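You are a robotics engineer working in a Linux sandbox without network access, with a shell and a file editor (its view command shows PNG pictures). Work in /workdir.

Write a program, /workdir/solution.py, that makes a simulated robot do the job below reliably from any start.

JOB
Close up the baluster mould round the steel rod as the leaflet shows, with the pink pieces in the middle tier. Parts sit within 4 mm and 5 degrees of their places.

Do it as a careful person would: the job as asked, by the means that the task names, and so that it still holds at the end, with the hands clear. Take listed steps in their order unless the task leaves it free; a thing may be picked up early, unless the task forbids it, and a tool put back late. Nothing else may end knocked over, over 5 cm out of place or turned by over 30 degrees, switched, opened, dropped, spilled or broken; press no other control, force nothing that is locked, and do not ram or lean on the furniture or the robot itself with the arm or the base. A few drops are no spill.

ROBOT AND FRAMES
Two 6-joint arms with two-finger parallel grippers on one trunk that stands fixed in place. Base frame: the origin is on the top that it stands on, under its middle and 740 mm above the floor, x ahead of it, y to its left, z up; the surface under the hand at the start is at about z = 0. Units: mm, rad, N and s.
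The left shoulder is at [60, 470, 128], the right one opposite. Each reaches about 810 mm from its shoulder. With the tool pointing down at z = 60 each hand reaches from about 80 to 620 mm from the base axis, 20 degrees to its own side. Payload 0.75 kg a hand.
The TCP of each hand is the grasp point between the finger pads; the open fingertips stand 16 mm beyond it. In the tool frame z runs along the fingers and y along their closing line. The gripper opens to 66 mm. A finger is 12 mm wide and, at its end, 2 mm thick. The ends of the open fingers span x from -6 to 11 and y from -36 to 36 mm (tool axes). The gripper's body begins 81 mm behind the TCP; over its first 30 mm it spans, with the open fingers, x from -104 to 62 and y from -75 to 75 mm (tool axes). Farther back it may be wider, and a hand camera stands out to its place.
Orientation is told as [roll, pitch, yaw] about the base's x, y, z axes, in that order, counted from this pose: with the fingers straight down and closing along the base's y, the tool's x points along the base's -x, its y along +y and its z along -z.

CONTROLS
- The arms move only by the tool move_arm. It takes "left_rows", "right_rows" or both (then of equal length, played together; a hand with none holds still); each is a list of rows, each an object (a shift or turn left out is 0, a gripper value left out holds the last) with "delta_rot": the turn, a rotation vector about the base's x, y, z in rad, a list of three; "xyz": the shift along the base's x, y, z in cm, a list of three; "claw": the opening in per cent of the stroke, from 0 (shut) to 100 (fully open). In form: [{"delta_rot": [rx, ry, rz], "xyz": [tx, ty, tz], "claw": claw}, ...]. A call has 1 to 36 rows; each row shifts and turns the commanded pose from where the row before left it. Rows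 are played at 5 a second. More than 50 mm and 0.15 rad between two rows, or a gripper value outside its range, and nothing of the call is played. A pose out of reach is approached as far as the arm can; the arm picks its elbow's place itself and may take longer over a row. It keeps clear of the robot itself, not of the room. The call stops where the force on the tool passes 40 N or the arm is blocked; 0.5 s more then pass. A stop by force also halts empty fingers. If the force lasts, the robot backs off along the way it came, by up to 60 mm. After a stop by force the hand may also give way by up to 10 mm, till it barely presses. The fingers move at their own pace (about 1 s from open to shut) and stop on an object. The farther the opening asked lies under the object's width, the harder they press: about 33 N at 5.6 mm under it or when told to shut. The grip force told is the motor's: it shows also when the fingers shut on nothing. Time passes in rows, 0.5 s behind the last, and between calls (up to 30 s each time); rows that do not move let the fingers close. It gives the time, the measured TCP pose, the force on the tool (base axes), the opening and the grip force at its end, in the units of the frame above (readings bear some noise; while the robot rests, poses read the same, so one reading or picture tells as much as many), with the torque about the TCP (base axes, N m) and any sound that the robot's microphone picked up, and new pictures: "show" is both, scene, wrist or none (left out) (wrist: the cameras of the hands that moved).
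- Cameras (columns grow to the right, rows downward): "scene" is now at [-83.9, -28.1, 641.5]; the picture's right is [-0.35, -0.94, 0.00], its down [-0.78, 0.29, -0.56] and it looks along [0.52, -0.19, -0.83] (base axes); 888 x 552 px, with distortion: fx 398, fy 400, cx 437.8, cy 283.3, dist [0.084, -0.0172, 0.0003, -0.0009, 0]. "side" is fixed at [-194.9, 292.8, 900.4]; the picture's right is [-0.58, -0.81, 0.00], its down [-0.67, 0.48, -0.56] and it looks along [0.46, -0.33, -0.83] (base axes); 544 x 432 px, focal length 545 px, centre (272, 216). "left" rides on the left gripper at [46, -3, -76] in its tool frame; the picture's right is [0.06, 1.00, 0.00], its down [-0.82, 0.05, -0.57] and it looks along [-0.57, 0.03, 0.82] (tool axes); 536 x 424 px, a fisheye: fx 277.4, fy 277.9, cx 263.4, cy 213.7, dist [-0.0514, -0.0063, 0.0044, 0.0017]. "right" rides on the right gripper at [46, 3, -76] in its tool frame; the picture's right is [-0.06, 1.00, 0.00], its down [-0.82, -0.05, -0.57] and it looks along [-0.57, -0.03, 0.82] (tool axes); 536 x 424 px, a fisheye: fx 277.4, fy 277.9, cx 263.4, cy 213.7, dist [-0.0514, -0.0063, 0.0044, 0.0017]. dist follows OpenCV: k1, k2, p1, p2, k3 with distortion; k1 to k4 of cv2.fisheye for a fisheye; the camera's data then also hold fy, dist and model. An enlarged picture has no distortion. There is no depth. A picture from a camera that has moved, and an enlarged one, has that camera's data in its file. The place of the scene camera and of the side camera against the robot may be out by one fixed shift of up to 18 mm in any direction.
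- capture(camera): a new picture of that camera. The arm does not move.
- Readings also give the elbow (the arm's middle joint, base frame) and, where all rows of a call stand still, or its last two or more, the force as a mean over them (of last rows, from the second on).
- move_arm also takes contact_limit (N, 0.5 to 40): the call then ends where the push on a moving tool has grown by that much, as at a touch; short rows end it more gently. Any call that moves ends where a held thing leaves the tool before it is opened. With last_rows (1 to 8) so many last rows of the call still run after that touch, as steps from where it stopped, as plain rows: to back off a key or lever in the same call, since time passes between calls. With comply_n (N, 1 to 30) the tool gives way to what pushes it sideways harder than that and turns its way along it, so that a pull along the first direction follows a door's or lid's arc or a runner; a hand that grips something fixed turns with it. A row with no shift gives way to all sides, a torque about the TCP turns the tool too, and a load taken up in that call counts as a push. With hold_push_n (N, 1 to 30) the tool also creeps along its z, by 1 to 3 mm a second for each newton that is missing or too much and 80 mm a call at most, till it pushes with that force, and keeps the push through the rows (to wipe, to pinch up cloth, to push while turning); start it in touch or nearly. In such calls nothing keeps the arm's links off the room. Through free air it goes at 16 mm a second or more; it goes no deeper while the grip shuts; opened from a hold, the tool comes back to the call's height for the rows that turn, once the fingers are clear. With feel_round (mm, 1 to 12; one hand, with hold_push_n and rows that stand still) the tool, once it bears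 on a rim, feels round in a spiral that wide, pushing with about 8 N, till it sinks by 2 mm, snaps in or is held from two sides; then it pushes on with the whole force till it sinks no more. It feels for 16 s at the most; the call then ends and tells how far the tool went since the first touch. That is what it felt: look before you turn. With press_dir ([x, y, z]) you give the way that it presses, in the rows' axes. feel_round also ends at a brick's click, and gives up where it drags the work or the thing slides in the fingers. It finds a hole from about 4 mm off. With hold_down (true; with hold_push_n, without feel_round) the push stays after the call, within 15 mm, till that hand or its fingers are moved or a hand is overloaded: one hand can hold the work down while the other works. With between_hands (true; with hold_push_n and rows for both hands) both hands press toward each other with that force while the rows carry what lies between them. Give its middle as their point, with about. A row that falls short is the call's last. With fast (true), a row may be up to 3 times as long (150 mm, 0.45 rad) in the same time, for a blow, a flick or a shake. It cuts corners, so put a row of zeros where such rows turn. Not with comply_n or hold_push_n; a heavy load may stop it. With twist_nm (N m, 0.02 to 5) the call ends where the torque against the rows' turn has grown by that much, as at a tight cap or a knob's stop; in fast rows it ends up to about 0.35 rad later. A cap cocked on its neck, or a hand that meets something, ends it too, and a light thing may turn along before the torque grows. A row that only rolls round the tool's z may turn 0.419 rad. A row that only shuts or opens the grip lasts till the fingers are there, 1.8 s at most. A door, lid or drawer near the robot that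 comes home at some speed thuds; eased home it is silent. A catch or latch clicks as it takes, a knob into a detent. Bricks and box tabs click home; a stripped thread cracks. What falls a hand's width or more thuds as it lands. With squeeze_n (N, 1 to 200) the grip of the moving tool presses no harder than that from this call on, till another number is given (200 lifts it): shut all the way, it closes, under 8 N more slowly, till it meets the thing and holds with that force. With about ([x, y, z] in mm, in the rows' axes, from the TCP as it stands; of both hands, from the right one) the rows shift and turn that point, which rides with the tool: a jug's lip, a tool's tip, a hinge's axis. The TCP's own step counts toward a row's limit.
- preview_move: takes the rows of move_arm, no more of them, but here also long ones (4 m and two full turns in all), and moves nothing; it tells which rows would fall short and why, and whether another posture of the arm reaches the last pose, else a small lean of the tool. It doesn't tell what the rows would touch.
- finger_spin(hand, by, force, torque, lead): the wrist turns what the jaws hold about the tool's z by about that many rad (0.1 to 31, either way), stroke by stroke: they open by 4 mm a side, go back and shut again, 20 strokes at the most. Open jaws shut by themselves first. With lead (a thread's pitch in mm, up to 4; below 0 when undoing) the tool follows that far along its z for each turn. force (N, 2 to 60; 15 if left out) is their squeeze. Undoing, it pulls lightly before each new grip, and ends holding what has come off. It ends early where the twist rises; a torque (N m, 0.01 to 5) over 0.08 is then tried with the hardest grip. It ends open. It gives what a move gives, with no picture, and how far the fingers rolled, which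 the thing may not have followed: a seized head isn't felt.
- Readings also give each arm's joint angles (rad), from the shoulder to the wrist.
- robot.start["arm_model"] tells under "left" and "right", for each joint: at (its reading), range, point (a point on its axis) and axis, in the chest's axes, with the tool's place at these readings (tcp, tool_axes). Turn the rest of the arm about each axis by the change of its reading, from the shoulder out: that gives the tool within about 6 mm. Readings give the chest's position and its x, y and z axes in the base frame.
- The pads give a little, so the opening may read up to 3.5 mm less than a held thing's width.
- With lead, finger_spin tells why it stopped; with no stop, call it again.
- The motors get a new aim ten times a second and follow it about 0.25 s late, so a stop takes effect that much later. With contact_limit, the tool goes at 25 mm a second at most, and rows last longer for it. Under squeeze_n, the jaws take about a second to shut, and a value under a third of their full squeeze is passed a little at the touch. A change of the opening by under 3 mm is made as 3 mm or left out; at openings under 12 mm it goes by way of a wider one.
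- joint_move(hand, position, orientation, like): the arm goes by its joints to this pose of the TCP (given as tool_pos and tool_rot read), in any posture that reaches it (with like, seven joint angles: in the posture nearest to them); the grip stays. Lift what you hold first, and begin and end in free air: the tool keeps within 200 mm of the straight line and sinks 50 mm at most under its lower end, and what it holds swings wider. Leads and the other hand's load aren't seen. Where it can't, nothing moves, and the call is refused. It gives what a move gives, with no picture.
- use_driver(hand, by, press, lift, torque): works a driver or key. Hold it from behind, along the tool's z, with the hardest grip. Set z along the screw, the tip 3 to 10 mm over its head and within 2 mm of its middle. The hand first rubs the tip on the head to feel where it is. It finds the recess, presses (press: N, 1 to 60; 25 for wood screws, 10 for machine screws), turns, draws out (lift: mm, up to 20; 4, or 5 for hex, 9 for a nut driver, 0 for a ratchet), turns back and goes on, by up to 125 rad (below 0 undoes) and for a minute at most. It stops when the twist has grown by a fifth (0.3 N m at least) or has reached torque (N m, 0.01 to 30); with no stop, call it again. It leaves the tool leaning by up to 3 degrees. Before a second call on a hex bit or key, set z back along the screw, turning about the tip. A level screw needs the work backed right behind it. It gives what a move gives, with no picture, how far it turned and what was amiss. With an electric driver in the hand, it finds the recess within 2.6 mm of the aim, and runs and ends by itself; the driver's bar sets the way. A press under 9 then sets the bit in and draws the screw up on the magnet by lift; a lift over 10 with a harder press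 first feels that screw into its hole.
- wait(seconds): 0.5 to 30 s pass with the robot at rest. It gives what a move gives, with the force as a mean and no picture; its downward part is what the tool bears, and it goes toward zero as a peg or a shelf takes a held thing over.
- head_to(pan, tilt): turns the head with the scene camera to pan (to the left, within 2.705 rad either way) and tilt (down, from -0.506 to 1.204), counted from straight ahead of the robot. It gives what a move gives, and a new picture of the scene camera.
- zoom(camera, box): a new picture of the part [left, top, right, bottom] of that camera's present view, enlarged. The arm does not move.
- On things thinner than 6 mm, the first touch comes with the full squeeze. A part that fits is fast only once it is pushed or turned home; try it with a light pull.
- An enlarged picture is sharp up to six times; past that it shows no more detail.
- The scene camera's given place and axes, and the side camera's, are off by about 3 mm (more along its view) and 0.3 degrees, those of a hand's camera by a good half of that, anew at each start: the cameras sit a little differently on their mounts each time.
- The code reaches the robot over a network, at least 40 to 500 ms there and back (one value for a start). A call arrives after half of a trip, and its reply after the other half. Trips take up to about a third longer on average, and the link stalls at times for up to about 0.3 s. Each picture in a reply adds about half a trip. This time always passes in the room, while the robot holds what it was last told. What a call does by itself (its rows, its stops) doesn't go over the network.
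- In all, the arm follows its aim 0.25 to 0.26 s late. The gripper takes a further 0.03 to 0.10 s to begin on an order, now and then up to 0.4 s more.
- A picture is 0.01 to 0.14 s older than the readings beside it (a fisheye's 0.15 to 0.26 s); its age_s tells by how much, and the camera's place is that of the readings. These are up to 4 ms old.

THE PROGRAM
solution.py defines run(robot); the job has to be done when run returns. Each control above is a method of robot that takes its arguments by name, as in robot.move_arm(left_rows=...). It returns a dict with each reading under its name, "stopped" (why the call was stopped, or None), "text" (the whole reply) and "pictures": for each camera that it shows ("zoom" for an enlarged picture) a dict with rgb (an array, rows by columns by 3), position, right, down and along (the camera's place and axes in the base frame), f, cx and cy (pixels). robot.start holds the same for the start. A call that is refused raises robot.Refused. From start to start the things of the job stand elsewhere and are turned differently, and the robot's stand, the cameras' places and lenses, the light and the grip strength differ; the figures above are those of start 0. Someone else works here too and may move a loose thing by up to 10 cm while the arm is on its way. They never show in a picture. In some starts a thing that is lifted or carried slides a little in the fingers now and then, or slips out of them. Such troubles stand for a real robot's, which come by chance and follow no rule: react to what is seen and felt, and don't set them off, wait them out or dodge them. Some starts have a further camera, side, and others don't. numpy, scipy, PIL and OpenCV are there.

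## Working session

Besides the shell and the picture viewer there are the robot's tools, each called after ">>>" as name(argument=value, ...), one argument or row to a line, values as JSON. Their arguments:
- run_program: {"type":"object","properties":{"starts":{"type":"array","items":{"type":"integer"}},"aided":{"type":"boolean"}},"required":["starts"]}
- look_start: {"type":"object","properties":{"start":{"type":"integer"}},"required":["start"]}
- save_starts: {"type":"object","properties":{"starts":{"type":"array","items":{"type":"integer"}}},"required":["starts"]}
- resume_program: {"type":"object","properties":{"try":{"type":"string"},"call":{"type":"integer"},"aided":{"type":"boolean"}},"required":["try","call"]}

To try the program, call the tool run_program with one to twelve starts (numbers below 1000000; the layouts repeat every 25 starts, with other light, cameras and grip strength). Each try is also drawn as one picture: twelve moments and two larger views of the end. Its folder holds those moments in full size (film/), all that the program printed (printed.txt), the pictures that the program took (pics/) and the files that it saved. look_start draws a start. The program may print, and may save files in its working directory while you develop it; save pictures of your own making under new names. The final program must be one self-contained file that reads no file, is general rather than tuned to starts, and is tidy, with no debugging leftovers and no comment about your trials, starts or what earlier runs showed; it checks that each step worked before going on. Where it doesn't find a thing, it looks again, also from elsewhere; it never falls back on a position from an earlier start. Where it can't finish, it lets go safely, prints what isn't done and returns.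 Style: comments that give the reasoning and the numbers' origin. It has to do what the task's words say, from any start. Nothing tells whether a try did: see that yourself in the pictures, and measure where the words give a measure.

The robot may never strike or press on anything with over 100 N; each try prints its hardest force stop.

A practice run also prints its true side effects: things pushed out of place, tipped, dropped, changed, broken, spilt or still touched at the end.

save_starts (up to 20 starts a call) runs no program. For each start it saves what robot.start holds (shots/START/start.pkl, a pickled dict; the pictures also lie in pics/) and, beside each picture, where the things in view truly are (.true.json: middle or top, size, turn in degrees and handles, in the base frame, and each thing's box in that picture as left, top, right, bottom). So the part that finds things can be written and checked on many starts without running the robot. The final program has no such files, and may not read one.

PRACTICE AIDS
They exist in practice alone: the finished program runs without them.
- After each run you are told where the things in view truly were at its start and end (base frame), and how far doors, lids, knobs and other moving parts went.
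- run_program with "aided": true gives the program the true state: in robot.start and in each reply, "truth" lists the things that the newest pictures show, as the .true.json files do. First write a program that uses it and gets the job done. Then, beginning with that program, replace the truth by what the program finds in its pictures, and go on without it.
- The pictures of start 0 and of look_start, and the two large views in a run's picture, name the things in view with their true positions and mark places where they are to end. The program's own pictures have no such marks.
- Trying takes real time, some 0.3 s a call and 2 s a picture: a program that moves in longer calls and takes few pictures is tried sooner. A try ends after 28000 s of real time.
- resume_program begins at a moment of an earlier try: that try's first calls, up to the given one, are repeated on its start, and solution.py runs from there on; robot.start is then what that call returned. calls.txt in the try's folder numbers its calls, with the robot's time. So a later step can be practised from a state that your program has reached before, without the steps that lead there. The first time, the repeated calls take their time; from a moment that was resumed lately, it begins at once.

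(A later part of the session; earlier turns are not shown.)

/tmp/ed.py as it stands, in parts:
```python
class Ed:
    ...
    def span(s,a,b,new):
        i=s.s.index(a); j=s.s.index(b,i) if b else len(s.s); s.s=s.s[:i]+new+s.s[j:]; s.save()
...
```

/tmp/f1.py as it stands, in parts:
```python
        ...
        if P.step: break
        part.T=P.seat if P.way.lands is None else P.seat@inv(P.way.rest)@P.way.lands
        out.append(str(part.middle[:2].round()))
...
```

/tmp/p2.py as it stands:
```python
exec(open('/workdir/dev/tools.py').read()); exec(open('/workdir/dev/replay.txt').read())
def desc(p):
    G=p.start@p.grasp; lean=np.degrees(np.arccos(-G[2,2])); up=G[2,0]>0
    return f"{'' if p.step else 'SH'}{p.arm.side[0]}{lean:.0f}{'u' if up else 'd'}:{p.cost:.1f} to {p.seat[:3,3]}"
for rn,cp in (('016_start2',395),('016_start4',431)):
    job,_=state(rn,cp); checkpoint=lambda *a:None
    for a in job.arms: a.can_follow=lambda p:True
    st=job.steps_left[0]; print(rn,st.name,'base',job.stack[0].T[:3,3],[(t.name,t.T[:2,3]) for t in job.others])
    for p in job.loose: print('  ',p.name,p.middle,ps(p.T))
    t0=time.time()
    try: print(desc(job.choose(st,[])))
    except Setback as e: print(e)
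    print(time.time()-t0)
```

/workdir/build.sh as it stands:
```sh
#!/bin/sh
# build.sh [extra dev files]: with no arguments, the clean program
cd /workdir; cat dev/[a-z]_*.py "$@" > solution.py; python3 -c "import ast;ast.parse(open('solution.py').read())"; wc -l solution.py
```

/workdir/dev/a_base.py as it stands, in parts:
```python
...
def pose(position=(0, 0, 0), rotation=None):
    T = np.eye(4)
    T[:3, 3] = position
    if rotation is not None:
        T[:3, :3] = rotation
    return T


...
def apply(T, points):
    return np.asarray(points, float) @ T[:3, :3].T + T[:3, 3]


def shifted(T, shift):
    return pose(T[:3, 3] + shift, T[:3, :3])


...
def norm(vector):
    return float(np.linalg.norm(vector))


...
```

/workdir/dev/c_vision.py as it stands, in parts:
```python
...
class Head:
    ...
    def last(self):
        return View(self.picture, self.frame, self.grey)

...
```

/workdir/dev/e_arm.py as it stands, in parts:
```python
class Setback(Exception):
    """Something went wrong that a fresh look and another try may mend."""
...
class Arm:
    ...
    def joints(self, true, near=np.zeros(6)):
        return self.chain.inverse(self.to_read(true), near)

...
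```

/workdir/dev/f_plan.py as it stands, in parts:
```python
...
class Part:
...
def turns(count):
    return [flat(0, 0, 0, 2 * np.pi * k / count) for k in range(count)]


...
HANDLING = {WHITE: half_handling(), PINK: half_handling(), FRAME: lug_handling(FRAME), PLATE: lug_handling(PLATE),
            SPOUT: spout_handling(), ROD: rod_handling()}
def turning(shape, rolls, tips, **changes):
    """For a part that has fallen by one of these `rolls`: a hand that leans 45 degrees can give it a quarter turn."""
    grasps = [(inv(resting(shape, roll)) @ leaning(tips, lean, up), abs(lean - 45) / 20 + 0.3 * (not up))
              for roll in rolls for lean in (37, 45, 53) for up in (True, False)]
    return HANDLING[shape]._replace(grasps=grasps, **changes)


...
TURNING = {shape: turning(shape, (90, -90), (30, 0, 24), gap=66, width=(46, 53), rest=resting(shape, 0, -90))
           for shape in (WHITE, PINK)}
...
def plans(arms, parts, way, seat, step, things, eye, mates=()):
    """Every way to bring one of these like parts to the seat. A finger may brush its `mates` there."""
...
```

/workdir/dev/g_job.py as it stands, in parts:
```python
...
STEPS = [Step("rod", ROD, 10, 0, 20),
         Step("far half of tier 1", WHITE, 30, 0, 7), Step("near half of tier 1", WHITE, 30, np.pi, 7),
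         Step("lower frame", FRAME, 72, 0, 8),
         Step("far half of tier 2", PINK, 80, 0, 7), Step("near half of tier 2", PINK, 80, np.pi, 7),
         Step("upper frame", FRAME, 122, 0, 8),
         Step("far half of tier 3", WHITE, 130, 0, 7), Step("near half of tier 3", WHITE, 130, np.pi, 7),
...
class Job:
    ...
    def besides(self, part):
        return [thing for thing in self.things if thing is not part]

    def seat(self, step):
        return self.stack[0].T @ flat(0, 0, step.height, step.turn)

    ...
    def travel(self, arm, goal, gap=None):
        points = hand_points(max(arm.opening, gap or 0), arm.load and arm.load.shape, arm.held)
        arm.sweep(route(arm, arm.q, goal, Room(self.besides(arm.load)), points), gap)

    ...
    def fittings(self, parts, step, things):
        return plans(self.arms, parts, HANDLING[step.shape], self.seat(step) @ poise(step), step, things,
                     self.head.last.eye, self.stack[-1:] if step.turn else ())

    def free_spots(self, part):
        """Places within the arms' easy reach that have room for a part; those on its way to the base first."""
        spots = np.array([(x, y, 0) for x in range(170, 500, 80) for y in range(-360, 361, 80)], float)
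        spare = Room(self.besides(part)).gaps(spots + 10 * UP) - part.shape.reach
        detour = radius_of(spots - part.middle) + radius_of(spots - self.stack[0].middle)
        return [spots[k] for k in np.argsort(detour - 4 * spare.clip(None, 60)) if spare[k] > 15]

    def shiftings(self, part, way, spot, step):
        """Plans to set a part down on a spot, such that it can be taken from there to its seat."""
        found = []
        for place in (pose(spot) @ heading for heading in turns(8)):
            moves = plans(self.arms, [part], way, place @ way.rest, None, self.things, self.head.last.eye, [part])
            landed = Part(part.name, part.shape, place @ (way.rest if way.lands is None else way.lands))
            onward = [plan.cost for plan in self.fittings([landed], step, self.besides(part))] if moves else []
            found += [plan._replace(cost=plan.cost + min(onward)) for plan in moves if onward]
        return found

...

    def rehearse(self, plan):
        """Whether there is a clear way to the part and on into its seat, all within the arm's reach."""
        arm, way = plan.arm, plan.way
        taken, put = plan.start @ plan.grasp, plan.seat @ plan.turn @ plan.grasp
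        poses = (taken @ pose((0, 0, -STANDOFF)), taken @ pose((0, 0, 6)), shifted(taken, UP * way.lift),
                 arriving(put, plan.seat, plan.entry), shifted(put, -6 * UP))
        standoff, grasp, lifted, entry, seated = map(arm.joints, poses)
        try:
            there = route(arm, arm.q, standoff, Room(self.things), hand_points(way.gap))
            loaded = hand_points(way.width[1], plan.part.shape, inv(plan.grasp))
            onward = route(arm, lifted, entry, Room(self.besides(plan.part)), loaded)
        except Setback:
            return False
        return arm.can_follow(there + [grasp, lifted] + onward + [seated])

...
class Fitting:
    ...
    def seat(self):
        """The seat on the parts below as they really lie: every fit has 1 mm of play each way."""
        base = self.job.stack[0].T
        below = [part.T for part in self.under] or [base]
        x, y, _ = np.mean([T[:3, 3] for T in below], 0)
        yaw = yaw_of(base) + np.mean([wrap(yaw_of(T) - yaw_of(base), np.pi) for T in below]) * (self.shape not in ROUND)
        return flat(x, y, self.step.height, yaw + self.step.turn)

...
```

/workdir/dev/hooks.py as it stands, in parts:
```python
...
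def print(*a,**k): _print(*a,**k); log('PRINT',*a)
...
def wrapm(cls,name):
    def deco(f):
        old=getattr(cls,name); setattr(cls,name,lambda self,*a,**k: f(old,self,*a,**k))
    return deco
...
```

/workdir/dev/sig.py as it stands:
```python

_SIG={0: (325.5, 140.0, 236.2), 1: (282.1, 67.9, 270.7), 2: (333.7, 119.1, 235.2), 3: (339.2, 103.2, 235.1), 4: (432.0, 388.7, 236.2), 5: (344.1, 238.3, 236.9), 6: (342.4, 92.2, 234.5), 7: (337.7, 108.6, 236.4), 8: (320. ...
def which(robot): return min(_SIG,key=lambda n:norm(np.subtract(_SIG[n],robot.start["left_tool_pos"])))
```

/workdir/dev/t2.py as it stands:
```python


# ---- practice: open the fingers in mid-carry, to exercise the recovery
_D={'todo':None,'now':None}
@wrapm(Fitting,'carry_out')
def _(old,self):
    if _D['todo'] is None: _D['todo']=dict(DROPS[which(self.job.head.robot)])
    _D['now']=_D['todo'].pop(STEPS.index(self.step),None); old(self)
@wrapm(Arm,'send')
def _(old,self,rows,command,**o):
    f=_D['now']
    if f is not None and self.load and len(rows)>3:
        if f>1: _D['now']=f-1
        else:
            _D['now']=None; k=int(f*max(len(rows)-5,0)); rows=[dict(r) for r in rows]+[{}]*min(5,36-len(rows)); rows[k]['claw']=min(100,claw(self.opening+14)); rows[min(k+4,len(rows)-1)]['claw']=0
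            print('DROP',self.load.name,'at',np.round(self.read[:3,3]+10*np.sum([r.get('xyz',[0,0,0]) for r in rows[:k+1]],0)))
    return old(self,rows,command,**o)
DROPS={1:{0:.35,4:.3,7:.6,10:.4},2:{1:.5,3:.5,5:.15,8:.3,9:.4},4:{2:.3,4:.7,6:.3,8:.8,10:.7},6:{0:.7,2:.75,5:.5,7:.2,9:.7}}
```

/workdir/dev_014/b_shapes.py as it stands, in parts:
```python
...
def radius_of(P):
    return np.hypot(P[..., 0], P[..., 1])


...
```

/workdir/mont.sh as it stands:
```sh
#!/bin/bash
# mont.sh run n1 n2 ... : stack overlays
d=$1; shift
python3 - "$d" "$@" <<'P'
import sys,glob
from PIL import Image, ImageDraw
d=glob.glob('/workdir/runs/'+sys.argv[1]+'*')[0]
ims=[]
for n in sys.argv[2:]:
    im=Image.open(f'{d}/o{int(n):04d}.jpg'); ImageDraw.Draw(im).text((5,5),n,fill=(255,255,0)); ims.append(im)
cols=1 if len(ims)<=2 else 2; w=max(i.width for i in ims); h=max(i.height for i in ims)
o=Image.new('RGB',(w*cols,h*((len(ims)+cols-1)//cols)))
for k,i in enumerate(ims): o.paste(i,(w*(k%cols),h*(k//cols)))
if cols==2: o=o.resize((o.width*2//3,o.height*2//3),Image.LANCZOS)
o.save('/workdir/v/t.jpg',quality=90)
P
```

```bash
cd /workdir; cat > /tmp/e5.py <<'EOF'
exec(open('/workdir/dev/ed.txt').read())
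e=Ed('f_plan.py')
e.rep("for roll in rolls for lean in (37, 45, 53) for up in (True, False)]","for roll in rolls for lean in (5, 21, 29, 37, 45, 53, 61) for up in (True, False)]")
e=Ed('g_job.py')
e.span('''    def shiftings(''','''    def rehearse''','''    def moves(self, part, way, place):
        return plans(self.arms, [part], way, place @ way.rest, None, self.things, self.head.last.eye, [part])

    def shiftings(self, part, way, spot, step):
        """Plans to set a part down on a spot, such that it can be taken from there to its seat."""
        found = []
        for place in (pose(spot) @ heading for heading in turns(8)):
            moves = self.moves(part, way, place)
            landed = Part(part.name, part.shape, place @ (way.rest if way.lands is None else way.lands))
            onward = [plan.cost for plan in self.fittings([landed], step, self.besides(part))] if moves else []
            found += [plan._replace(cost=plan.cost + min(onward)) for plan in moves if onward]
        return found

    def options(self, step):
        """Lists of plans: straight to the seat, or else by way of a free spot, if a part lies awkwardly or has fallen."""
        parts = [part for part in self.loose if part.shape is step.shape]
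        if not parts:
            raise Setback(f"the {step.name} isn't found")
        place = apply(self.seat(step), step.shape.middle)
        parts = [part for part in parts if norm(part.middle - place) < 45] or parts  # one that hangs in the seat first
        yield self.fittings(parts, step, self.things)
        for part in parts:
            spots = self.free_spots(part)[:5]
            for spot in spots:
                for ways in (HANDLING, TURNING):
                    if step.shape in ways:
                        yield self.shiftings(part, ways[step.shape], spot, step)
            if step.shape in TURNING and all(radius_of(spot - part.middle) > 30 for spot in spots):
                # Too hemmed in to be turned: it is first lifted out as it lies.
                way = TURNING[step.shape]._replace(rest=shifted(part.T, -part.middle * [1, 1, 0]))
                for spot in spots:
                    yield [plan for heading in turns(8) for plan in self.moves(part, way, pose(spot) @ heading)]

''')
EOF
python3 /tmp/e5.py; python3 /tmp/p2.py | grep -v "^   "; sed -i 's/        part.T=P.seat if P.way.lands is None else/        part.T=P.seat if P.way.lands is None or P.way.rest is not TURNING[st.shape].rest else/' /tmp/f1.py; (timeout 500 python3 /tmp/f1.py 1 24 > /tmp/fa.txt &  timeout 500 python3 /tmp/f1.py 2 24 > /tmp/fb.txt; wait); cat /tmp/fa.txt /tmp/fb.txt
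```

```text
016_start2 near half of tier 2 base [334.5 -86.7   0. ] [('leaflet', array([ 556.6, -123.4])), ('rod holder', array([509.3, 229.6]))]
SHr21d:7.9 to [ 228.1 -305.    50. ]
4.6776814460754395
016_start4 near half of tier 2 base [317.3 -11.8   0. ] [('leaflet', array([559.7,  49.1])), ('rod holder', array([478.6, 295.2]))]
no arm can take the near half of tier 2
3.2037413120269775
6 far half of tier 3 (0, 90) [173. 137.] gap106 4s l62d:1.6
12 far half of tier 2 (0, 90) [237. 225.] gap21 15s SHl62d:3.7 [170. 200.] l28u:1.9
10 far half of tier 3 (0, 90) [310. 153.] gap71 15s SHl70d:4.8 [330. 120.] l44u:2.9
4 far half of tier 1 (0, 90) [210.  79.] gap4 7s SHl62d:5.2 [170. 120.] l28u:1.0
5 far half of tier 3 (90, 0) [290. 198.] gap69 8s SHl45u:6.7 [330. 200.] l62d:2.0
1 near half of tier 2 (90, 0) [342.  49.] gap11 4s SHl29d:5.3 [410. 120.] l62d:2.0
12 spout (0, 84) [ 421. -182.] gap100 3s r51d:4.3
1 spout (180, 0) [ 376. -329.] gap117 7s SHr53d:6.1 [ 330. -280.] r54d:2.9
0 near half of tier 3 (90, 0) [328.  23.] gap11 8s SHl5u:2.8 [250. 120.] SHl45u:4.3 [250. 120.] l62u:2.3
3 near half of tier 3 (90, 0) [191.  90.] gap62 6s SHl45u:4.0 [250. 120.] l62d:1.9
0 near half of tier 3 (-90, 0) [333.  91.] gap53 6s SHl29u:5.5 [250. 120.] l62u:1.8
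8 near half of tier 1 (-90, 0) [360. 326.] gap6 10s SHl5u:3.7 [410. 360.] SHl53d:5.0 [410. 360.] l62d:2.1
2 near half of tier 3 (0, 90) [280. 154.] gap142 6s SHl62d:3.9 [250. 120.] l28u:2.3
1 near half of tier 1 (-90, 0) [464.  59.] gap21 9s SHr45d:8.9 [ 330. -280.] r70d:2.2
9 near half of tier 3 (-90, 0) [293.  55.] gap20 7s SHl53d:7.1 [330. 120.] l62u:1.8
4 spout (180, 0) [453. -19.] gap27 21s SHl53d:9.9 [490. -40.] r59d:4.5
12 far half of tier 2 (-90, 0) [120. 228.] gap106 9s SHl45u:3.5 [170. 200.] l62d:1.6
1 far half of tier 2 (-90, 0) [134. 168.] gap61 6s SHl37u:4.4 [170. 200.] r46d:2.3
9 far half of tier 2 (0, 90) [156. 108.] gap44 5s l62d:2.1
1 spout (180, 0) [ 530. -596.] gap205 14s SHr53d:8.2 [ 410. -280.] r54d:3.3
8 top plate (180, 0) [ 476. -174.] gap82 16s SHr45d:3.2 [ 490. -200.] r16u:0.8
5 near half of tier 3 (0, 90) [340. 294.] gap95 1s l62d:1.9
12 spout (180, 0) [464.  -2.] gap38 14s SHr45u:11.5 [ 410. -120.] r44d:3.9
10 near half of tier 3 (-90, 0) [248. 104.] gap20 4s SHl45u:5.3 [250. 120.] l62u:1.7
10 near half of tier 1 (90, 0) [144. 119.] gap24 7s SHl29u:5.4 [330. 120.] l62u:2.5
3 spout (180, 0) [ 613. -481.] gap114 7s SHr53d:8.3 [ 410. -280.] r54d:3.1
3 far half of tier 1 (0, 90) [162. -25.] gap39 13s SHr62d:3.9 [ 250. -280.] r28u:1.4
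5 far half of tier 3 (0, 90) [368. 266.] gap40 16s SHl62d:3.4 [330. 200.] l28u:2.1
10 near half of tier 2 (-90, 0) [350.  81.] gap17 22s SHl21u:17.7 [330. 120.] SHl62d:5.8 [330. 120.] l20d:3.3
2 rod (0, 90) [419. 103.] gap8 3s r40d:5.9
3 spout (180, 0) [ 434. -400.] gap129 9s SHr37u:7.1 [ 410. -360.] r51d:3.5
8 spout (180, 0) [ 593. -343.] gap265 7s SHr53d:8.0 [ 490. -200.] r51d:4.1
12 near half of tier 3 (90, 0) [384. 277.] gap57 3s SHl21u:4.9 [330. 280.] l62d:1.8
12 spout (180, 0) [ 480. -185.] gap38 12s SHr45u:11.5 [ 410. -120.] r44d:3.9
10 far half of tier 1 (90, 0) [125.  91.] gap34 5s SHl21u:7.3 [330. 120.] l70d:6.2
6 near half of tier 1 (-90, 0) [338.  51.] gap15 7s SHl37d:10.7 [ 490. -120.] r46d:3.9
3 spout (180, 0) [ 416. -373.] gap139 9s SHr37u:7.1 [ 410. -360.] r51d:3.5
1 top plate (180, 0) [ 438. -290.] gap41 17s SHr37u:3.0 [ 410. -360.] r24u:0.8
2 far half of tier 3 (0, 90) [326. 109.] gap73 15s SHl62d:5.3 [330. 120.] l28u:2.5
8 near half of tier 2 (0, 90) [459. -14.] gap29 5s SHr37d:6.2 [ 330. -120.] r62u:2.0
2 top plate (180, 0) [ 474. -237.] gap14 13s SHr5u:2.5 [ 410. -360.] SHr37u:2.5 [ 410. -360.] r24u:0.7
9 rod (0, 90) [485. 301.] gap56 3s l24u:6.9
2 near half of tier 1 (-90, 0) [347. 112.] gap13 5s SHr45d:7.5 [410. 120.] l62d:2.1
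6 top plate (180, 0) [ 333. -329.] gap68 5s SHr37u:3.1 [ 330. -360.] r16u:0.9
8 spout (180, 0) [ 483. -369.] gap297 10s SHr53d:8.2 [ 410. -200.] r51d:4.9
4 far half of tier 3 (0, 90) [281. 144.] gap29 9s l54d:2.4
3 spout (180, 0) [ 443. -237.] gap41 6s SHr53d:8.1 [ 410. -280.] r54d:3.1
8 far half of tier 2 (90, 0) [206. 158.] gap15 10s SHl45d:4.7 [170. 200.] l62d:2.0
```

```bash
cd /workdir; python3 - <<'EOF'
exec(open('/workdir/dev/ed.txt').read())
e=Ed('t2.py')
e.span('DROPS={',None,'''DROPS={1:{0:.35,9:.4,10:.4},6:{0:.15,7:.6,10:.7},3:{8:.5,9:.7,10:.2},5:{3:.6,5:.4,9:.2}}
FAILS={3:{0:2},5:{4:2,10:-1}}
@wrapm(Fitting,'hover')
def _(old,self):
    f=FAILS.get(which(self.job.head.robot),{}); k=STEPS.index(self.step)
    if f.get(k,0)>0: f[k]-=1; raise Setback('practice failure')
    if f.get(k,0)<0:
        def no(plan): raise Setback('practice')
        self.job.put_away=no; self.job.travel(self.arm,self.arm.joints(shifted(self.arm.true,np.array([-40,-160,0])))); raise self.job.head.robot.Refused('practice refusal')
    old(self)
''')
EOF
./build.sh dev/hooks.py dev/sig.py dev/t2.py
```

```text
2029 solution.py
```

>>> run_program(
  starts=[1,6,3,5],
)

```text
start 1: the program ran to its end; ended at 1065 s after 685 calls; force stops 0; side effects: none; picture: runs/018_start1/film.png
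truly, at the start (base frame, mm): steel rod middle [531.0, 145.0, 101.0], turned -71.0 degrees; white mould piece middle [168.0, 84.0, 25.0], turned -98.0 degrees; white mould piece middle [422.0, 208.0, 25.0], turned 91.0 degrees; blue frame middle [96.0, -181.0, 8.0], turned 99.0 degrees; pink mould piece middle [255.0, 258.0, 25.0], turned -73.0 degrees; pink mould piece middle [372.0, 75.0, 25.0], turned 127.0 degrees; blue frame middle [320.0, -508.0, 8.0], turned 53.0 degrees; white mould piece middle [245.0, 80.0, 25.0], turned -87.0 degrees; white mould piece middle [341.0, 251.0, 25.0], turned 94.0 degrees; green top plate middle [469.0, -285.0, 10.0], turned -94.0 degrees; pouring spout middle [554.0, -529.0, 19.0], turned -34.0 degrees; rod holder middle [531.0, 145.0, 18.0], turned -71.0 degrees; leaflet middle [647.0, -154.0, 133.0], turned -88.0 degrees
truly, at the end (base frame, mm): steel rod middle [320.0, -100.0, 105.0], turned 50.0 degrees; white mould piece middle [345.0, -99.0, 155.0], turned -90.0 degrees; white mould piece middle [299.0, -100.0, 55.0], turned 90.0 degrees; blue frame middle [323.0, -100.0, 130.0], turned 91.0 degrees; pink mould piece middle [344.0, -99.0, 105.0], turned -89.0 degrees; pink mould piece middle [300.0, -100.0, 105.0], turned 91.0 degrees; blue frame middle [321.0, -99.0, 80.0], turned 90.0 degrees; white mould piece middle [343.0, -99.0, 55.0], turned -90.0 degrees; white mould piece middle [301.0, -100.0, 155.0], turned 90.0 degrees; green top plate middle [322.0, -100.0, 182.0], turned -90.0 degrees; pouring spout middle [321.0, -100.0, 201.0], turned -106.0 degrees
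DROP rod at [478.  56. 127.]
setback: it left the fingers
setback: the pink half isn't where it should be
DROP top plate at [ 500. -309.  201.]
setback: it left the fingers
DROP spout at [ 385. -329.  164.]
setback: it left the fingers
the mould is closed
left 0 calls 685 real 1822 cpu 184

start 6: the program ran to its end; ended at 1096 s after 663 calls; force stops 0; side effects: none; picture: runs/018_start6/film.png
truly, at the start (base frame, mm): steel rod middle [504.0, 141.0, 101.0], turned -100.0 degrees; white mould piece middle [186.0, -25.0, 25.0], turned -86.0 degrees; white mould piece middle [398.0, 254.0, 25.0], turned 113.0 degrees; blue frame middle [97.0, -212.0, 8.0], turned -66.0 degrees; pink mould piece middle [116.0, 159.0, 25.0], turned -107.0 degrees; pink mould piece middle [509.0, 15.0, 25.0], turned 99.0 degrees; blue frame middle [246.0, -441.0, 8.0], turned -175.0 degrees; white mould piece middle [259.0, 103.0, 25.0], turned -117.0 degrees; white mould piece middle [316.0, 254.0, 25.0], turned 87.0 degrees; green top plate middle [436.0, -271.0, 10.0], turned -175.0 degrees; pouring spout middle [362.0, -555.0, 19.0], turned 155.0 degrees; rod holder middle [504.0, 141.0, 18.0], turned -100.0 degrees; leaflet middle [663.0, -11.0, 133.0], turned -90.0 degrees
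truly, at the end (base frame, mm): steel rod middle [320.0, -100.0, 105.0], turned -149.0 degrees; white mould piece middle [342.0, -99.0, 55.0], turned -90.0 degrees; white mould piece middle [298.0, -100.0, 155.0], turned 91.0 degrees; blue frame middle [320.0, -99.0, 130.0], turned -89.0 degrees; pink mould piece middle [342.0, -99.0, 105.0], turned -89.0 degrees; pink mould piece middle [298.0, -100.0, 105.0], turned 91.0 degrees; blue frame middle [320.0, -100.0, 80.0], turned 91.0 degrees; white mould piece middle [342.0, -99.0, 155.0], turned 91.0 degrees; white mould piece middle [298.0, -99.0, 55.0], turned 90.0 degrees; green top plate middle [321.0, -100.0, 182.0], turned -89.0 degrees; pouring spout middle [320.0, -99.0, 201.0], turned 136.0 degrees
DROP rod at [456. 167. 149.]
setback: it left the fingers
setback: the rod isn't seen in the fingers
setback: the pink half isn't where it should be
DROP white half at [302. 114. 209.]
setback: it left the fingers
DROP spout at [ 192. -233.  270.]
setback: it left the fingers
the mould is closed
left 0 calls 663 real 1892 cpu 211

start 3: the program ran to its end; ended at 284 s after 212 calls; force stops 4, the hardest at 48 N; side effects: none; picture: runs/018_start3/film.png
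truly, at the start (base frame, mm): steel rod middle [508.0, 132.0, 101.0], turned -99.0 degrees; white mould piece middle [107.0, -35.0, 25.0], turned -117.0 degrees; white mould piece middle [404.0, 202.0, 25.0], turned 60.0 degrees; blue frame middle [128.0, -229.0, 8.0], turned -121.0 degrees; pink mould piece middle [113.0, 227.0, 25.0], turned -108.0 degrees; pink mould piece middle [352.0, 63.0, 25.0], turned 78.0 degrees; blue frame middle [371.0, -465.0, 8.0], turned -66.0 degrees; white mould piece middle [190.0, 89.0, 25.0], turned -105.0 degrees; white mould piece middle [309.0, 245.0, 25.0], turned 83.0 degrees; green top plate middle [459.0, -196.0, 10.0], turned -103.0 degrees; pouring spout middle [612.0, -468.0, 19.0], turned -38.0 degrees; rod holder middle [508.0, 132.0, 18.0], turned -99.0 degrees; leaflet middle [664.0, -128.0, 133.0], turned -87.0 degrees
truly, at the end (base frame, mm): steel rod middle [501.0, 352.0, 4.0], turned -89.0 degrees; white mould piece middle [107.0, -35.0, 25.0], turned -117.0 degrees; white mould piece middle [404.0, 202.0, 25.0], turned 60.0 degrees; blue frame middle [128.0, -229.0, 8.0], turned -121.0 degrees; pink mould piece middle [113.0, 227.0, 25.0], turned -108.0 degrees; pink mould piece middle [352.0, 63.0, 25.0], turned 78.0 degrees; blue frame middle [371.0, -465.0, 8.0], turned -66.0 degrees; white mould piece middle [190.0, 89.0, 25.0], turned -105.0 degrees; white mould piece middle [309.0, 245.0, 25.0], turned 83.0 degrees; green top plate middle [459.0, -196.0, 10.0], turned -103.0 degrees; pouring spout middle [612.0, -468.0, 19.0], turned -38.0 degrees
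setback: practice failure
setback: practice failure
setback: stopped in row 5 (left hand): the force on the tool passed its limit at 40 N (the readings are from after the stop); the commanded pose is now the measured one
setback: stopped in row 3 (left hand): the force on the tool passed its limit at 42 N (the readings are from after the stop); the commanded pose is now the measured one
setback: the left arm fell short of its goal
setback: the left arm fell short of its goal
setback: stopped in row 6 (left hand): the force on the tool passed its limit at 40 N (the readings are from after the stop); the commanded pose is now the measured one
setback: stopped in row 4 (left hand): the force on the tool passed its limit at 48 N (the readings are from after the stop); the commanded pose is now the measured one
not done: rod, far half of tier 1, near half of tier 1, lower frame, far half of tier 2, near half of tier 2, upper frame, far half of tier 3, near half of tier 3, top plate, spout
left 11 calls 212 real 413 cpu 53

start 5: the program ran to its end; ended at 1218 s after 621 calls; force stops 0; side effects: none; picture: runs/018_start5/film.png
truly, at the start (base frame, mm): steel rod middle [501.0, 258.0, 101.0], turned -68.0 degrees; white mould piece middle [166.0, 153.0, 25.0], turned -102.0 degrees; white mould piece middle [398.0, 342.0, 25.0], turned 78.0 degrees; blue frame middle [488.0, -39.0, 8.0], turned 89.0 degrees; pink mould piece middle [173.0, 301.0, 25.0], turned -101.0 degrees; pink mould piece middle [449.0, 145.0, 25.0], turned 89.0 degrees; blue frame middle [260.0, -379.0, 8.0], turned -90.0 degrees; white mould piece middle [322.0, 202.0, 25.0], turned -88.0 degrees; white mould piece middle [316.0, 376.0, 25.0], turned 100.0 degrees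; green top plate middle [447.0, -276.0, 10.0], turned -31.0 degrees; pouring spout middle [428.0, -415.0, 19.0], turned -145.0 degrees; rod holder middle [501.0, 258.0, 18.0], turned -68.0 degrees; leaflet middle [662.0, 49.0, 133.0], turned -89.0 degrees
truly, at the end (base frame, mm): steel rod middle [320.0, 0.0, 105.0], turned -90.0 degrees; white mould piece middle [344.0, 0.0, 155.0], turned -90.0 degrees; white mould piece middle [299.0, 0.0, 55.0], turned 90.0 degrees; blue frame middle [322.0, 0.0, 130.0], turned -89.0 degrees; pink mould piece middle [299.0, 0.0, 105.0], turned 91.0 degrees; pink mould piece middle [343.0, 1.0, 105.0], turned -89.0 degrees; blue frame middle [321.0, 1.0, 80.0], turned -89.0 degrees; white mould piece middle [342.0, 0.0, 55.0], turned -90.0 degrees; white mould piece middle [300.0, -1.0, 155.0], turned 90.0 degrees; green top plate middle [322.0, -1.0, 182.0], turned -90.0 degrees; pouring spout middle [278.0, -159.0, 19.0], turned -174.0 degrees; rod holder middle [499.0, 258.0, 18.0], turned -68.0 degrees
DROP frame at [ 292. -154.  261.]
setback: it left the fingers
setback: practice failure
setback: practice failure
DROP pink half at [185. 192. 198.]
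setback: it left the fingers
DROP top plate at [ 402. -337.   79.]
setback: it left the fingers
stopped: practice refusal
not done: spout
left 1 calls 621 real 1879 cpu 195
```

```bash
cd /workdir; sed -n '/PLACE rod/,$p' runs/018_start3/log.txt | grep -v "cand" | cut -c1-230 | head -60
```

```text
[42 t52] PLACE rod
[43 t58]   travel left miss [ 2.2 -1.6  0.1] q [-0.92, 0.96, 0.7, -0.84, 1.2, 1.38]
[45 t58]   see x4 0.8s m0.85 88/163 85/209 89/207 dh [-2.7  0.3 -2.7 -2.3  0.7 -0.2] in[ 0.2 -1.3 -1.5 -0.   0.2 -0.3] OFF[ 0.7 -0.9 59.8][ 0.3 -0.7 -0.1]
[45 t58] PRINT setback: practice failure
[46 t66]   travel left miss [-3.6  1.  -0.2] q [0.01, -0.16, 1.58, -0.0, 1.72, 0.01]
[58 t66] STOCK leaflet [ 565.8 -141.    -0. ] -90 | rod holder [497.5 135.5   0.5] 81 | white half [412.3 194.9   1.6] 60 | white half [ 76.4 -21.7   1.6] -117 | white half [319.8 246.8   2.2] 83 | white half [157.9  98.2   2.2] -
[58 t66] PLACE rod
[59 t76]   travel left miss [-2.4  0.5 -0. ] q [-0.92, 0.96, 0.72, -0.85, 1.2, 1.38]
[61 t77]   see x7 1.2s m0.87 88/165 87/211 91/210 dh [ 0.5  0.3  0.  -0.3  0.2  0. ] in[ 0.7 -1.4 -1.5 -0.2  0.5 -0.2] OFF[-2.9  1.1 58.1][0.5 0.4 0. ]
[61 t77] PRINT setback: practice failure
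[62 t85]   travel left miss [-0.2 -2.2  2.2] q [-0.01, -0.15, 1.57, -0.0, 1.72, -0.0]
[74 t85] STOCK leaflet [ 565.8 -141.    -0. ] -90 | rod holder [497.5 135.5   0.5] 81 | white half [412.3 194.9   1.6] 60 | white half [ 76.4 -21.7   1.6] -117 | white half [319.8 246.8   2.2] 83 | white half [157.9  98.2   2.2] -
[76 t98]   travel left miss [-0.8  1.3 -3.2] q [-0.36, 0.38, 1.87, 0.83, 0.34, 2.05]
[78 t99]   see x5 0.8s m0.62 63/198 67/64 dh [-9.3  5.7  8.3  0.3  0.4  1.9] in[18.  -1.7  9.7  0.6  3.9 -0.4]
[81 t104]   see x5 0.8s m0.70 77/200 67/100 dh [ 1.7  1.8  5.3  0.  -0.5  0. ] in[22.6 -1.1  8.6  0.6  4.  -0.4]
[84 t109]   grip 15.9
[85 t112]   move 1 [3.3 0.3]
[87 t122]   travel left miss [-2.9  0.1  0.5] q [-0.0, -0.16, 1.58, 0.0, 1.72, 0.01]
[99 t122]   there? rod True 0.66/229
[100 t122] STOCK leaflet [ 565.8 -141.    -0. ] -90 | rod holder [497.5 135.5   0.5] 81 | white half [412.3 194.9   1.6] 60 | white half [ 76.4 -21.7   1.6] -117 | white half [319.8 246.8   2.2] 83 | white half [157.9  98.2   2.2]
[101 t122]   choose 2.8s
[101 t122] PICK rod left lean50d cost5.9 [587.4 359.5   5.1] r[-144.1  -89.3  144.3] entry (0, 0, 58)
[102 t136]   travel left miss [0.9 0.6 0.7] q [-0.42, 0.33, 2.04, 1.23, 0.28, 1.6]
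[104 t137]   see x9 1.1s m0.57 81/218 53/227 0/0 27/60 dh [19.3  3.3 16.5 -1.4 -2.   0.9] off[-28.2   4.8  75.3  -1.6  -2.5   0.6] moved[-0.4  0.   0.5]
[105 t140] PRINT setback: stopped in row 5 (left hand): the force on the tool passed its limit at 40 N (the readings are from after the stop); the commanded pose is now the measured one
[106 t148]   travel left miss [ 2.7 -1.8  7.9] q [-0.01, -0.13, 1.52, 0.0, 1.76, -0.01]
[119 t148] STOCK leaflet [ 565.8 -141.    -0. ] -90 | rod holder [497.5 135.5   0.5] 81 | white half [412.3 194.9   1.6] 60 | white half [ 76.4 -21.7   1.6] -117 | white half [319.8 246.8   2.2] 83 | white half [157.9  98.2   2.2]
[120 t148]   choose 3.3s
[120 t148] PICK rod left lean66u cost7.6 [587.  359.6   3.3] r[-99.8 -89.6 100.5] entry (0, 0, 58)
[121 t160]   travel left miss [1.7 1.4 7.4] q [-0.43, 0.27, 1.96, 0.31, 0.58, -0.64]
[123 t161]   see x11 1.3s m0.63 64/229 72/128 65/162 42/17 dh [-22.3  -9.  -33.1   1.5   0.7  -1. ] off[-51.   -7.4  42.7   1.3   1.1  -1.1] moved[-0.2 -0.1  0. ]
[124 t165]   move 1 [1.7 0.5]
[126 t165]   see x11 1.1s m0.71 69/229 65/142 77/32 98/18 dh [ 1.4 -0.3 -0.3 -0.   3.   0.5] off[-13.8   0.9  28.6  -0.    2.8  -0.1] moved[1.  0.5 0.5]
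[129 t172] PRINT setback: stopped in row 3 (left hand): the force on the tool passed its limit at 42 N (the readings are from after the stop); the commanded pose is now the measured one
[130 t175]   move 1 [7.5 3.4]
[131 t179]   travel left miss [12.   6.6  0.7] q [0.0, -0.14, 1.56, 0.03, 1.68, -0.03]
[144 t179] STOCK leaflet [ 565.8 -141.    -0. ] -90 | rod holder [497.5 135.5   0.5] 81 | white half [412.3 194.9   1.6] 60 | white half [ 76.4 -21.7   1.6] -117 | white half [319.8 246.8   2.2] 83 | white half [157.9  98.2   2.2]
[145 t179]   choose 3.0s
[145 t179] PICK rod left lean50d cost5.5 [587.8 360.    2.7] r[-34.1 -89.2  35.4] entry (0, 0, 58)
[146 t194] PRINT setback: the left arm fell short of its goal
[148 t203]   travel left miss [1.2 3.6 0.5] q [-0.01, -0.16, 1.58, 0.03, 1.7, -0.04]
[161 t203] STOCK leaflet [ 565.8 -141.    -0. ] -90 | rod holder [497.5 135.5   0.5] 81 | white half [412.3 194.9   1.6] 60 | white half [ 76.4 -21.7   1.6] -117 | white half [319.8 246.8   2.2] 83 | white half [157.9  98.2   2.2]
[162 t203]   choose 2.9s
[162 t203] PICK rod left lean50d cost5.5 [587.8 360.    2.7] r[-34.1 -89.2  35.4] entry (0, 0, 58)
[163 t218] PRINT setback: the left arm fell short of its goal
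[165 t227]   travel left miss [ 1.8  6.5 -2.2] q [0.0, -0.15, 1.58, 0.03, 1.7, -0.03]
[178 t227] STOCK leaflet [ 565.8 -141.    -0. ] -90 | rod holder [497.5 135.5   0.5] 81 | white half [412.3 194.9   1.6] 60 | white half [ 76.4 -21.7   1.6] -117 | white half [319.8 246.8   2.2] 83 | white half [157.9  98.2   2.2]
[179 t227]   choose 3.4s
[179 t227] PICK rod left lean66u cost7.3 [587.8 360.    2.7] r[-34.1 -89.2  35.4] entry (0, 0, 58)
[180 t239]   travel left miss [-3.3  2.3 -4.2] q [-0.39, 0.23, 1.93, 0.31, 0.58, -0.61]
[182 t240]   see x11 1.4s m0.72 67/229 65/228 78/139 93/63 dh [ 0.8 -0.2  1.8  0.4  0.3 -0.5] off[-31.2   1.8  66.7   1.    1.   -0.3] moved[-0.9 -0.6 -0.4]
[183 t244]   move 1 [1.  0.1]
[185 t245]   see x11 1.2s m0.72 72/229 70/140 70/28 98/20 dh [ 0.4  1.3 -0.4  0.2  0.   0.2] off[-13.3   1.9  28.8   0.2   0.1   0.3] moved[-0.2 -0.1 -0.1]
[186 t248] PRINT setback: stopped in row 6 (left hand): the force on the tool passed its limit at 40 N (the readings are from after the stop); the commanded pose is now the measured one
[187 t251]   move 1 [1.6 0.3]
[188 t255]   travel left miss [ 3.7 -0.6  1. ] q [0.0, -0.14, 1.56, -0.01, 1.71, -0.0]
[200 t255]   there? rod True 0.68/229
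[201 t255] STOCK leaflet [ 565.8 -141.    -0. ] -90 | rod holder [497.5 135.5   0.5] 81 | white half [412.3 194.9   1.6] 60 | white half [ 76.4 -21.7   1.6] -117 | white half [319.8 246.8   2.2] 83 | white half [157.9  98.2   2.2]
[202 t255]   choose 3.5s
[202 t255] PICK rod left lean66u cost7.6 [586.8 359.3   3.8] r[-100.5  -89.5  101.3] entry (0, 0, 58)
```

View /workdir/runs/018_start3/film.png

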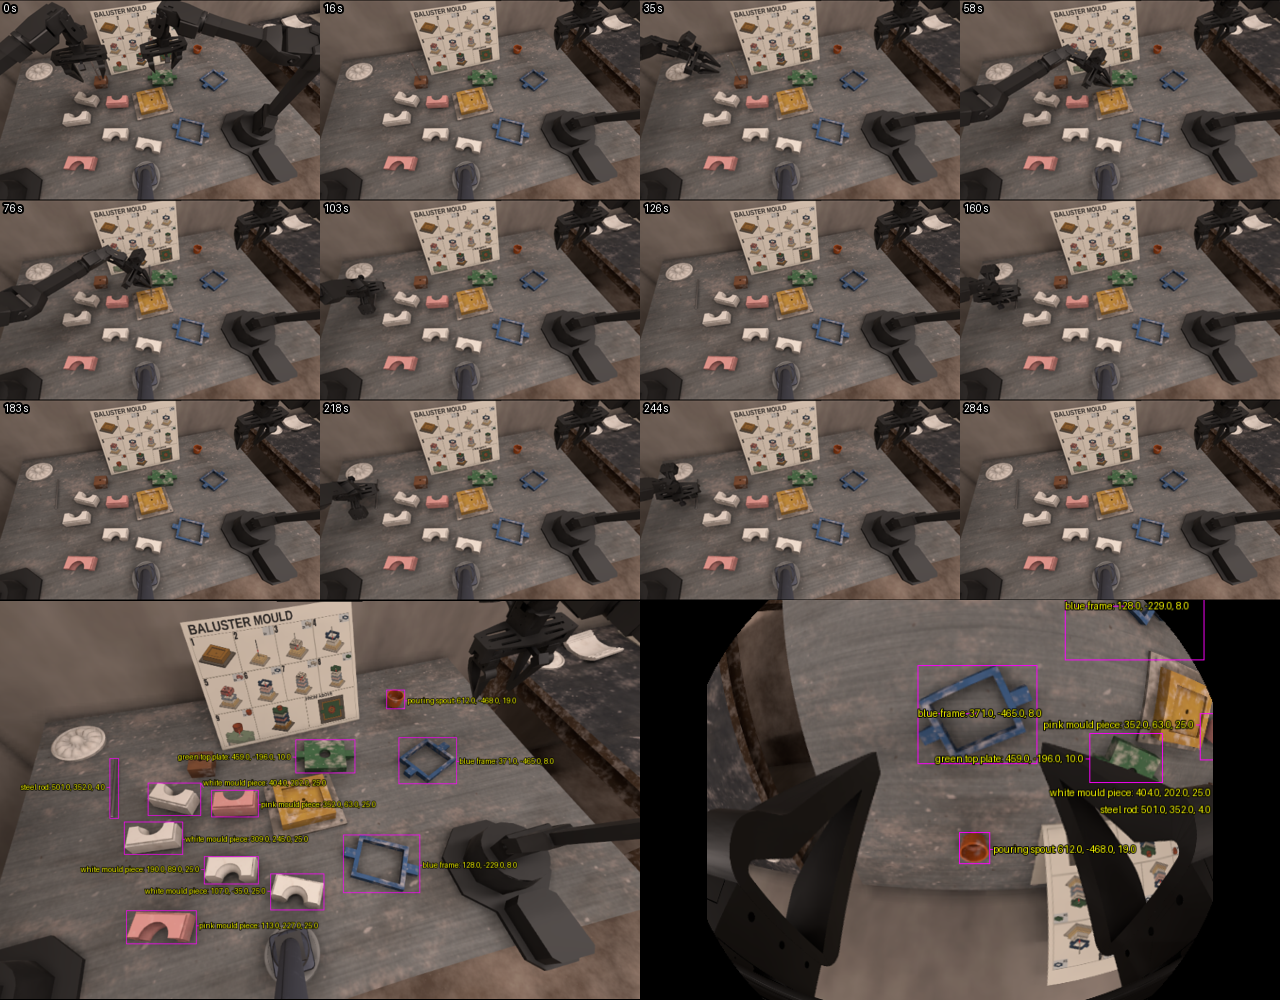

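```bash
cd /workdir; ./mont.sh 018_start3 78 81 104 126 182 185; python3 - <<'EOF'
exec(open('/workdir/dev/idlib.txt').read())
R={r[0]:r for r in recs('/workdir/runs/018_start3/rec.pkl')}
for k in (102,105,127,128,129,146,180,183,186):
    r=R[k]; rep=r[3]; print(k,len(r[2].get('left_rows',[])),rep['left_tool_pos'],rep['left_tool_rot'],rep['left_ft_force'],rep['left_joint angles'],(rep['stopped'] or '')[:40], np.round(r[4][0][:3,3]))
EOF
```

```text
102 34 [472.3, 343.8, 52.5] [0.007, 0.719, 3.136] [-0.4, -0.7, -0.9] [0.417, 0.129, 0.0, 2.241, -1.244, 0.276, -1.593]  [308. 469. 284.]
105 6 [480.9, 338.4, 14.7] [-0.009, 0.704, 3.126] [2.1, 0.3, -0.4] [0.422, 0.258, 0.0, 2.217, -1.545, 0.269, -1.281] stopped in row 5 (left hand): the force  [475. 342.  60.]
127 7 [474.1, 345.1, 21.2] [-0.016, -0.443, 0.009] [-4.6, -1.7, 15.4] [0.356, 0.243, 0.0, 2.072, -0.339, 0.426, 0.642]  [464. 346.  45.]
128 4 [474.3, 344.6, 21.0] [-0.014, -0.456, 0.003] [-13.5, 0.1, 25.4] [0.36, 0.243, 0.0, 2.079, -0.365, 0.412, 0.665]  [476. 344.  16.]
129 4 [474.6, 344.8, 21.4] [-0.018, -0.455, 0.011] [-4.3, 0.9, 2.4] [0.36, 0.241, 0.0, 2.079, -0.365, 0.412, 0.67] stopped in row 3 (left hand): the force  [476. 344.  12.]
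146 36 [468.7, 343.6, 59.9] [0.0, 0.674, 3.124] [9.7, -3.1, -1.9] [0.412, 0.105, 0.0, 2.217, -0.932, 0.305, -1.916]  [319. 477. 273.]
180 18 [443.1, 349.4, 78.5] [0.007, -0.45, -0.009] [1.7, 0.6, 0.8] [0.389, 0.038, 0.0, 2.122, -0.307, 0.585, 0.604]  [311. 477. 271.]
183 6 [460.5, 348.3, 40.8] [-0.014, -0.466, 0.004] [3.2, 0.4, -0.1] [0.367, 0.155, 0.0, 2.126, -0.356, 0.442, 0.658]  [442. 348.  78.]
186 7 [465.5, 348.0, 21.4] [-0.018, -0.464, 0.019] [-2.5, 0.8, 2.7] [0.363, 0.216, 0.0, 2.122, -0.408, 0.391, 0.724] stopped in row 6 (left hand): the force  [460. 347.  41.]
```

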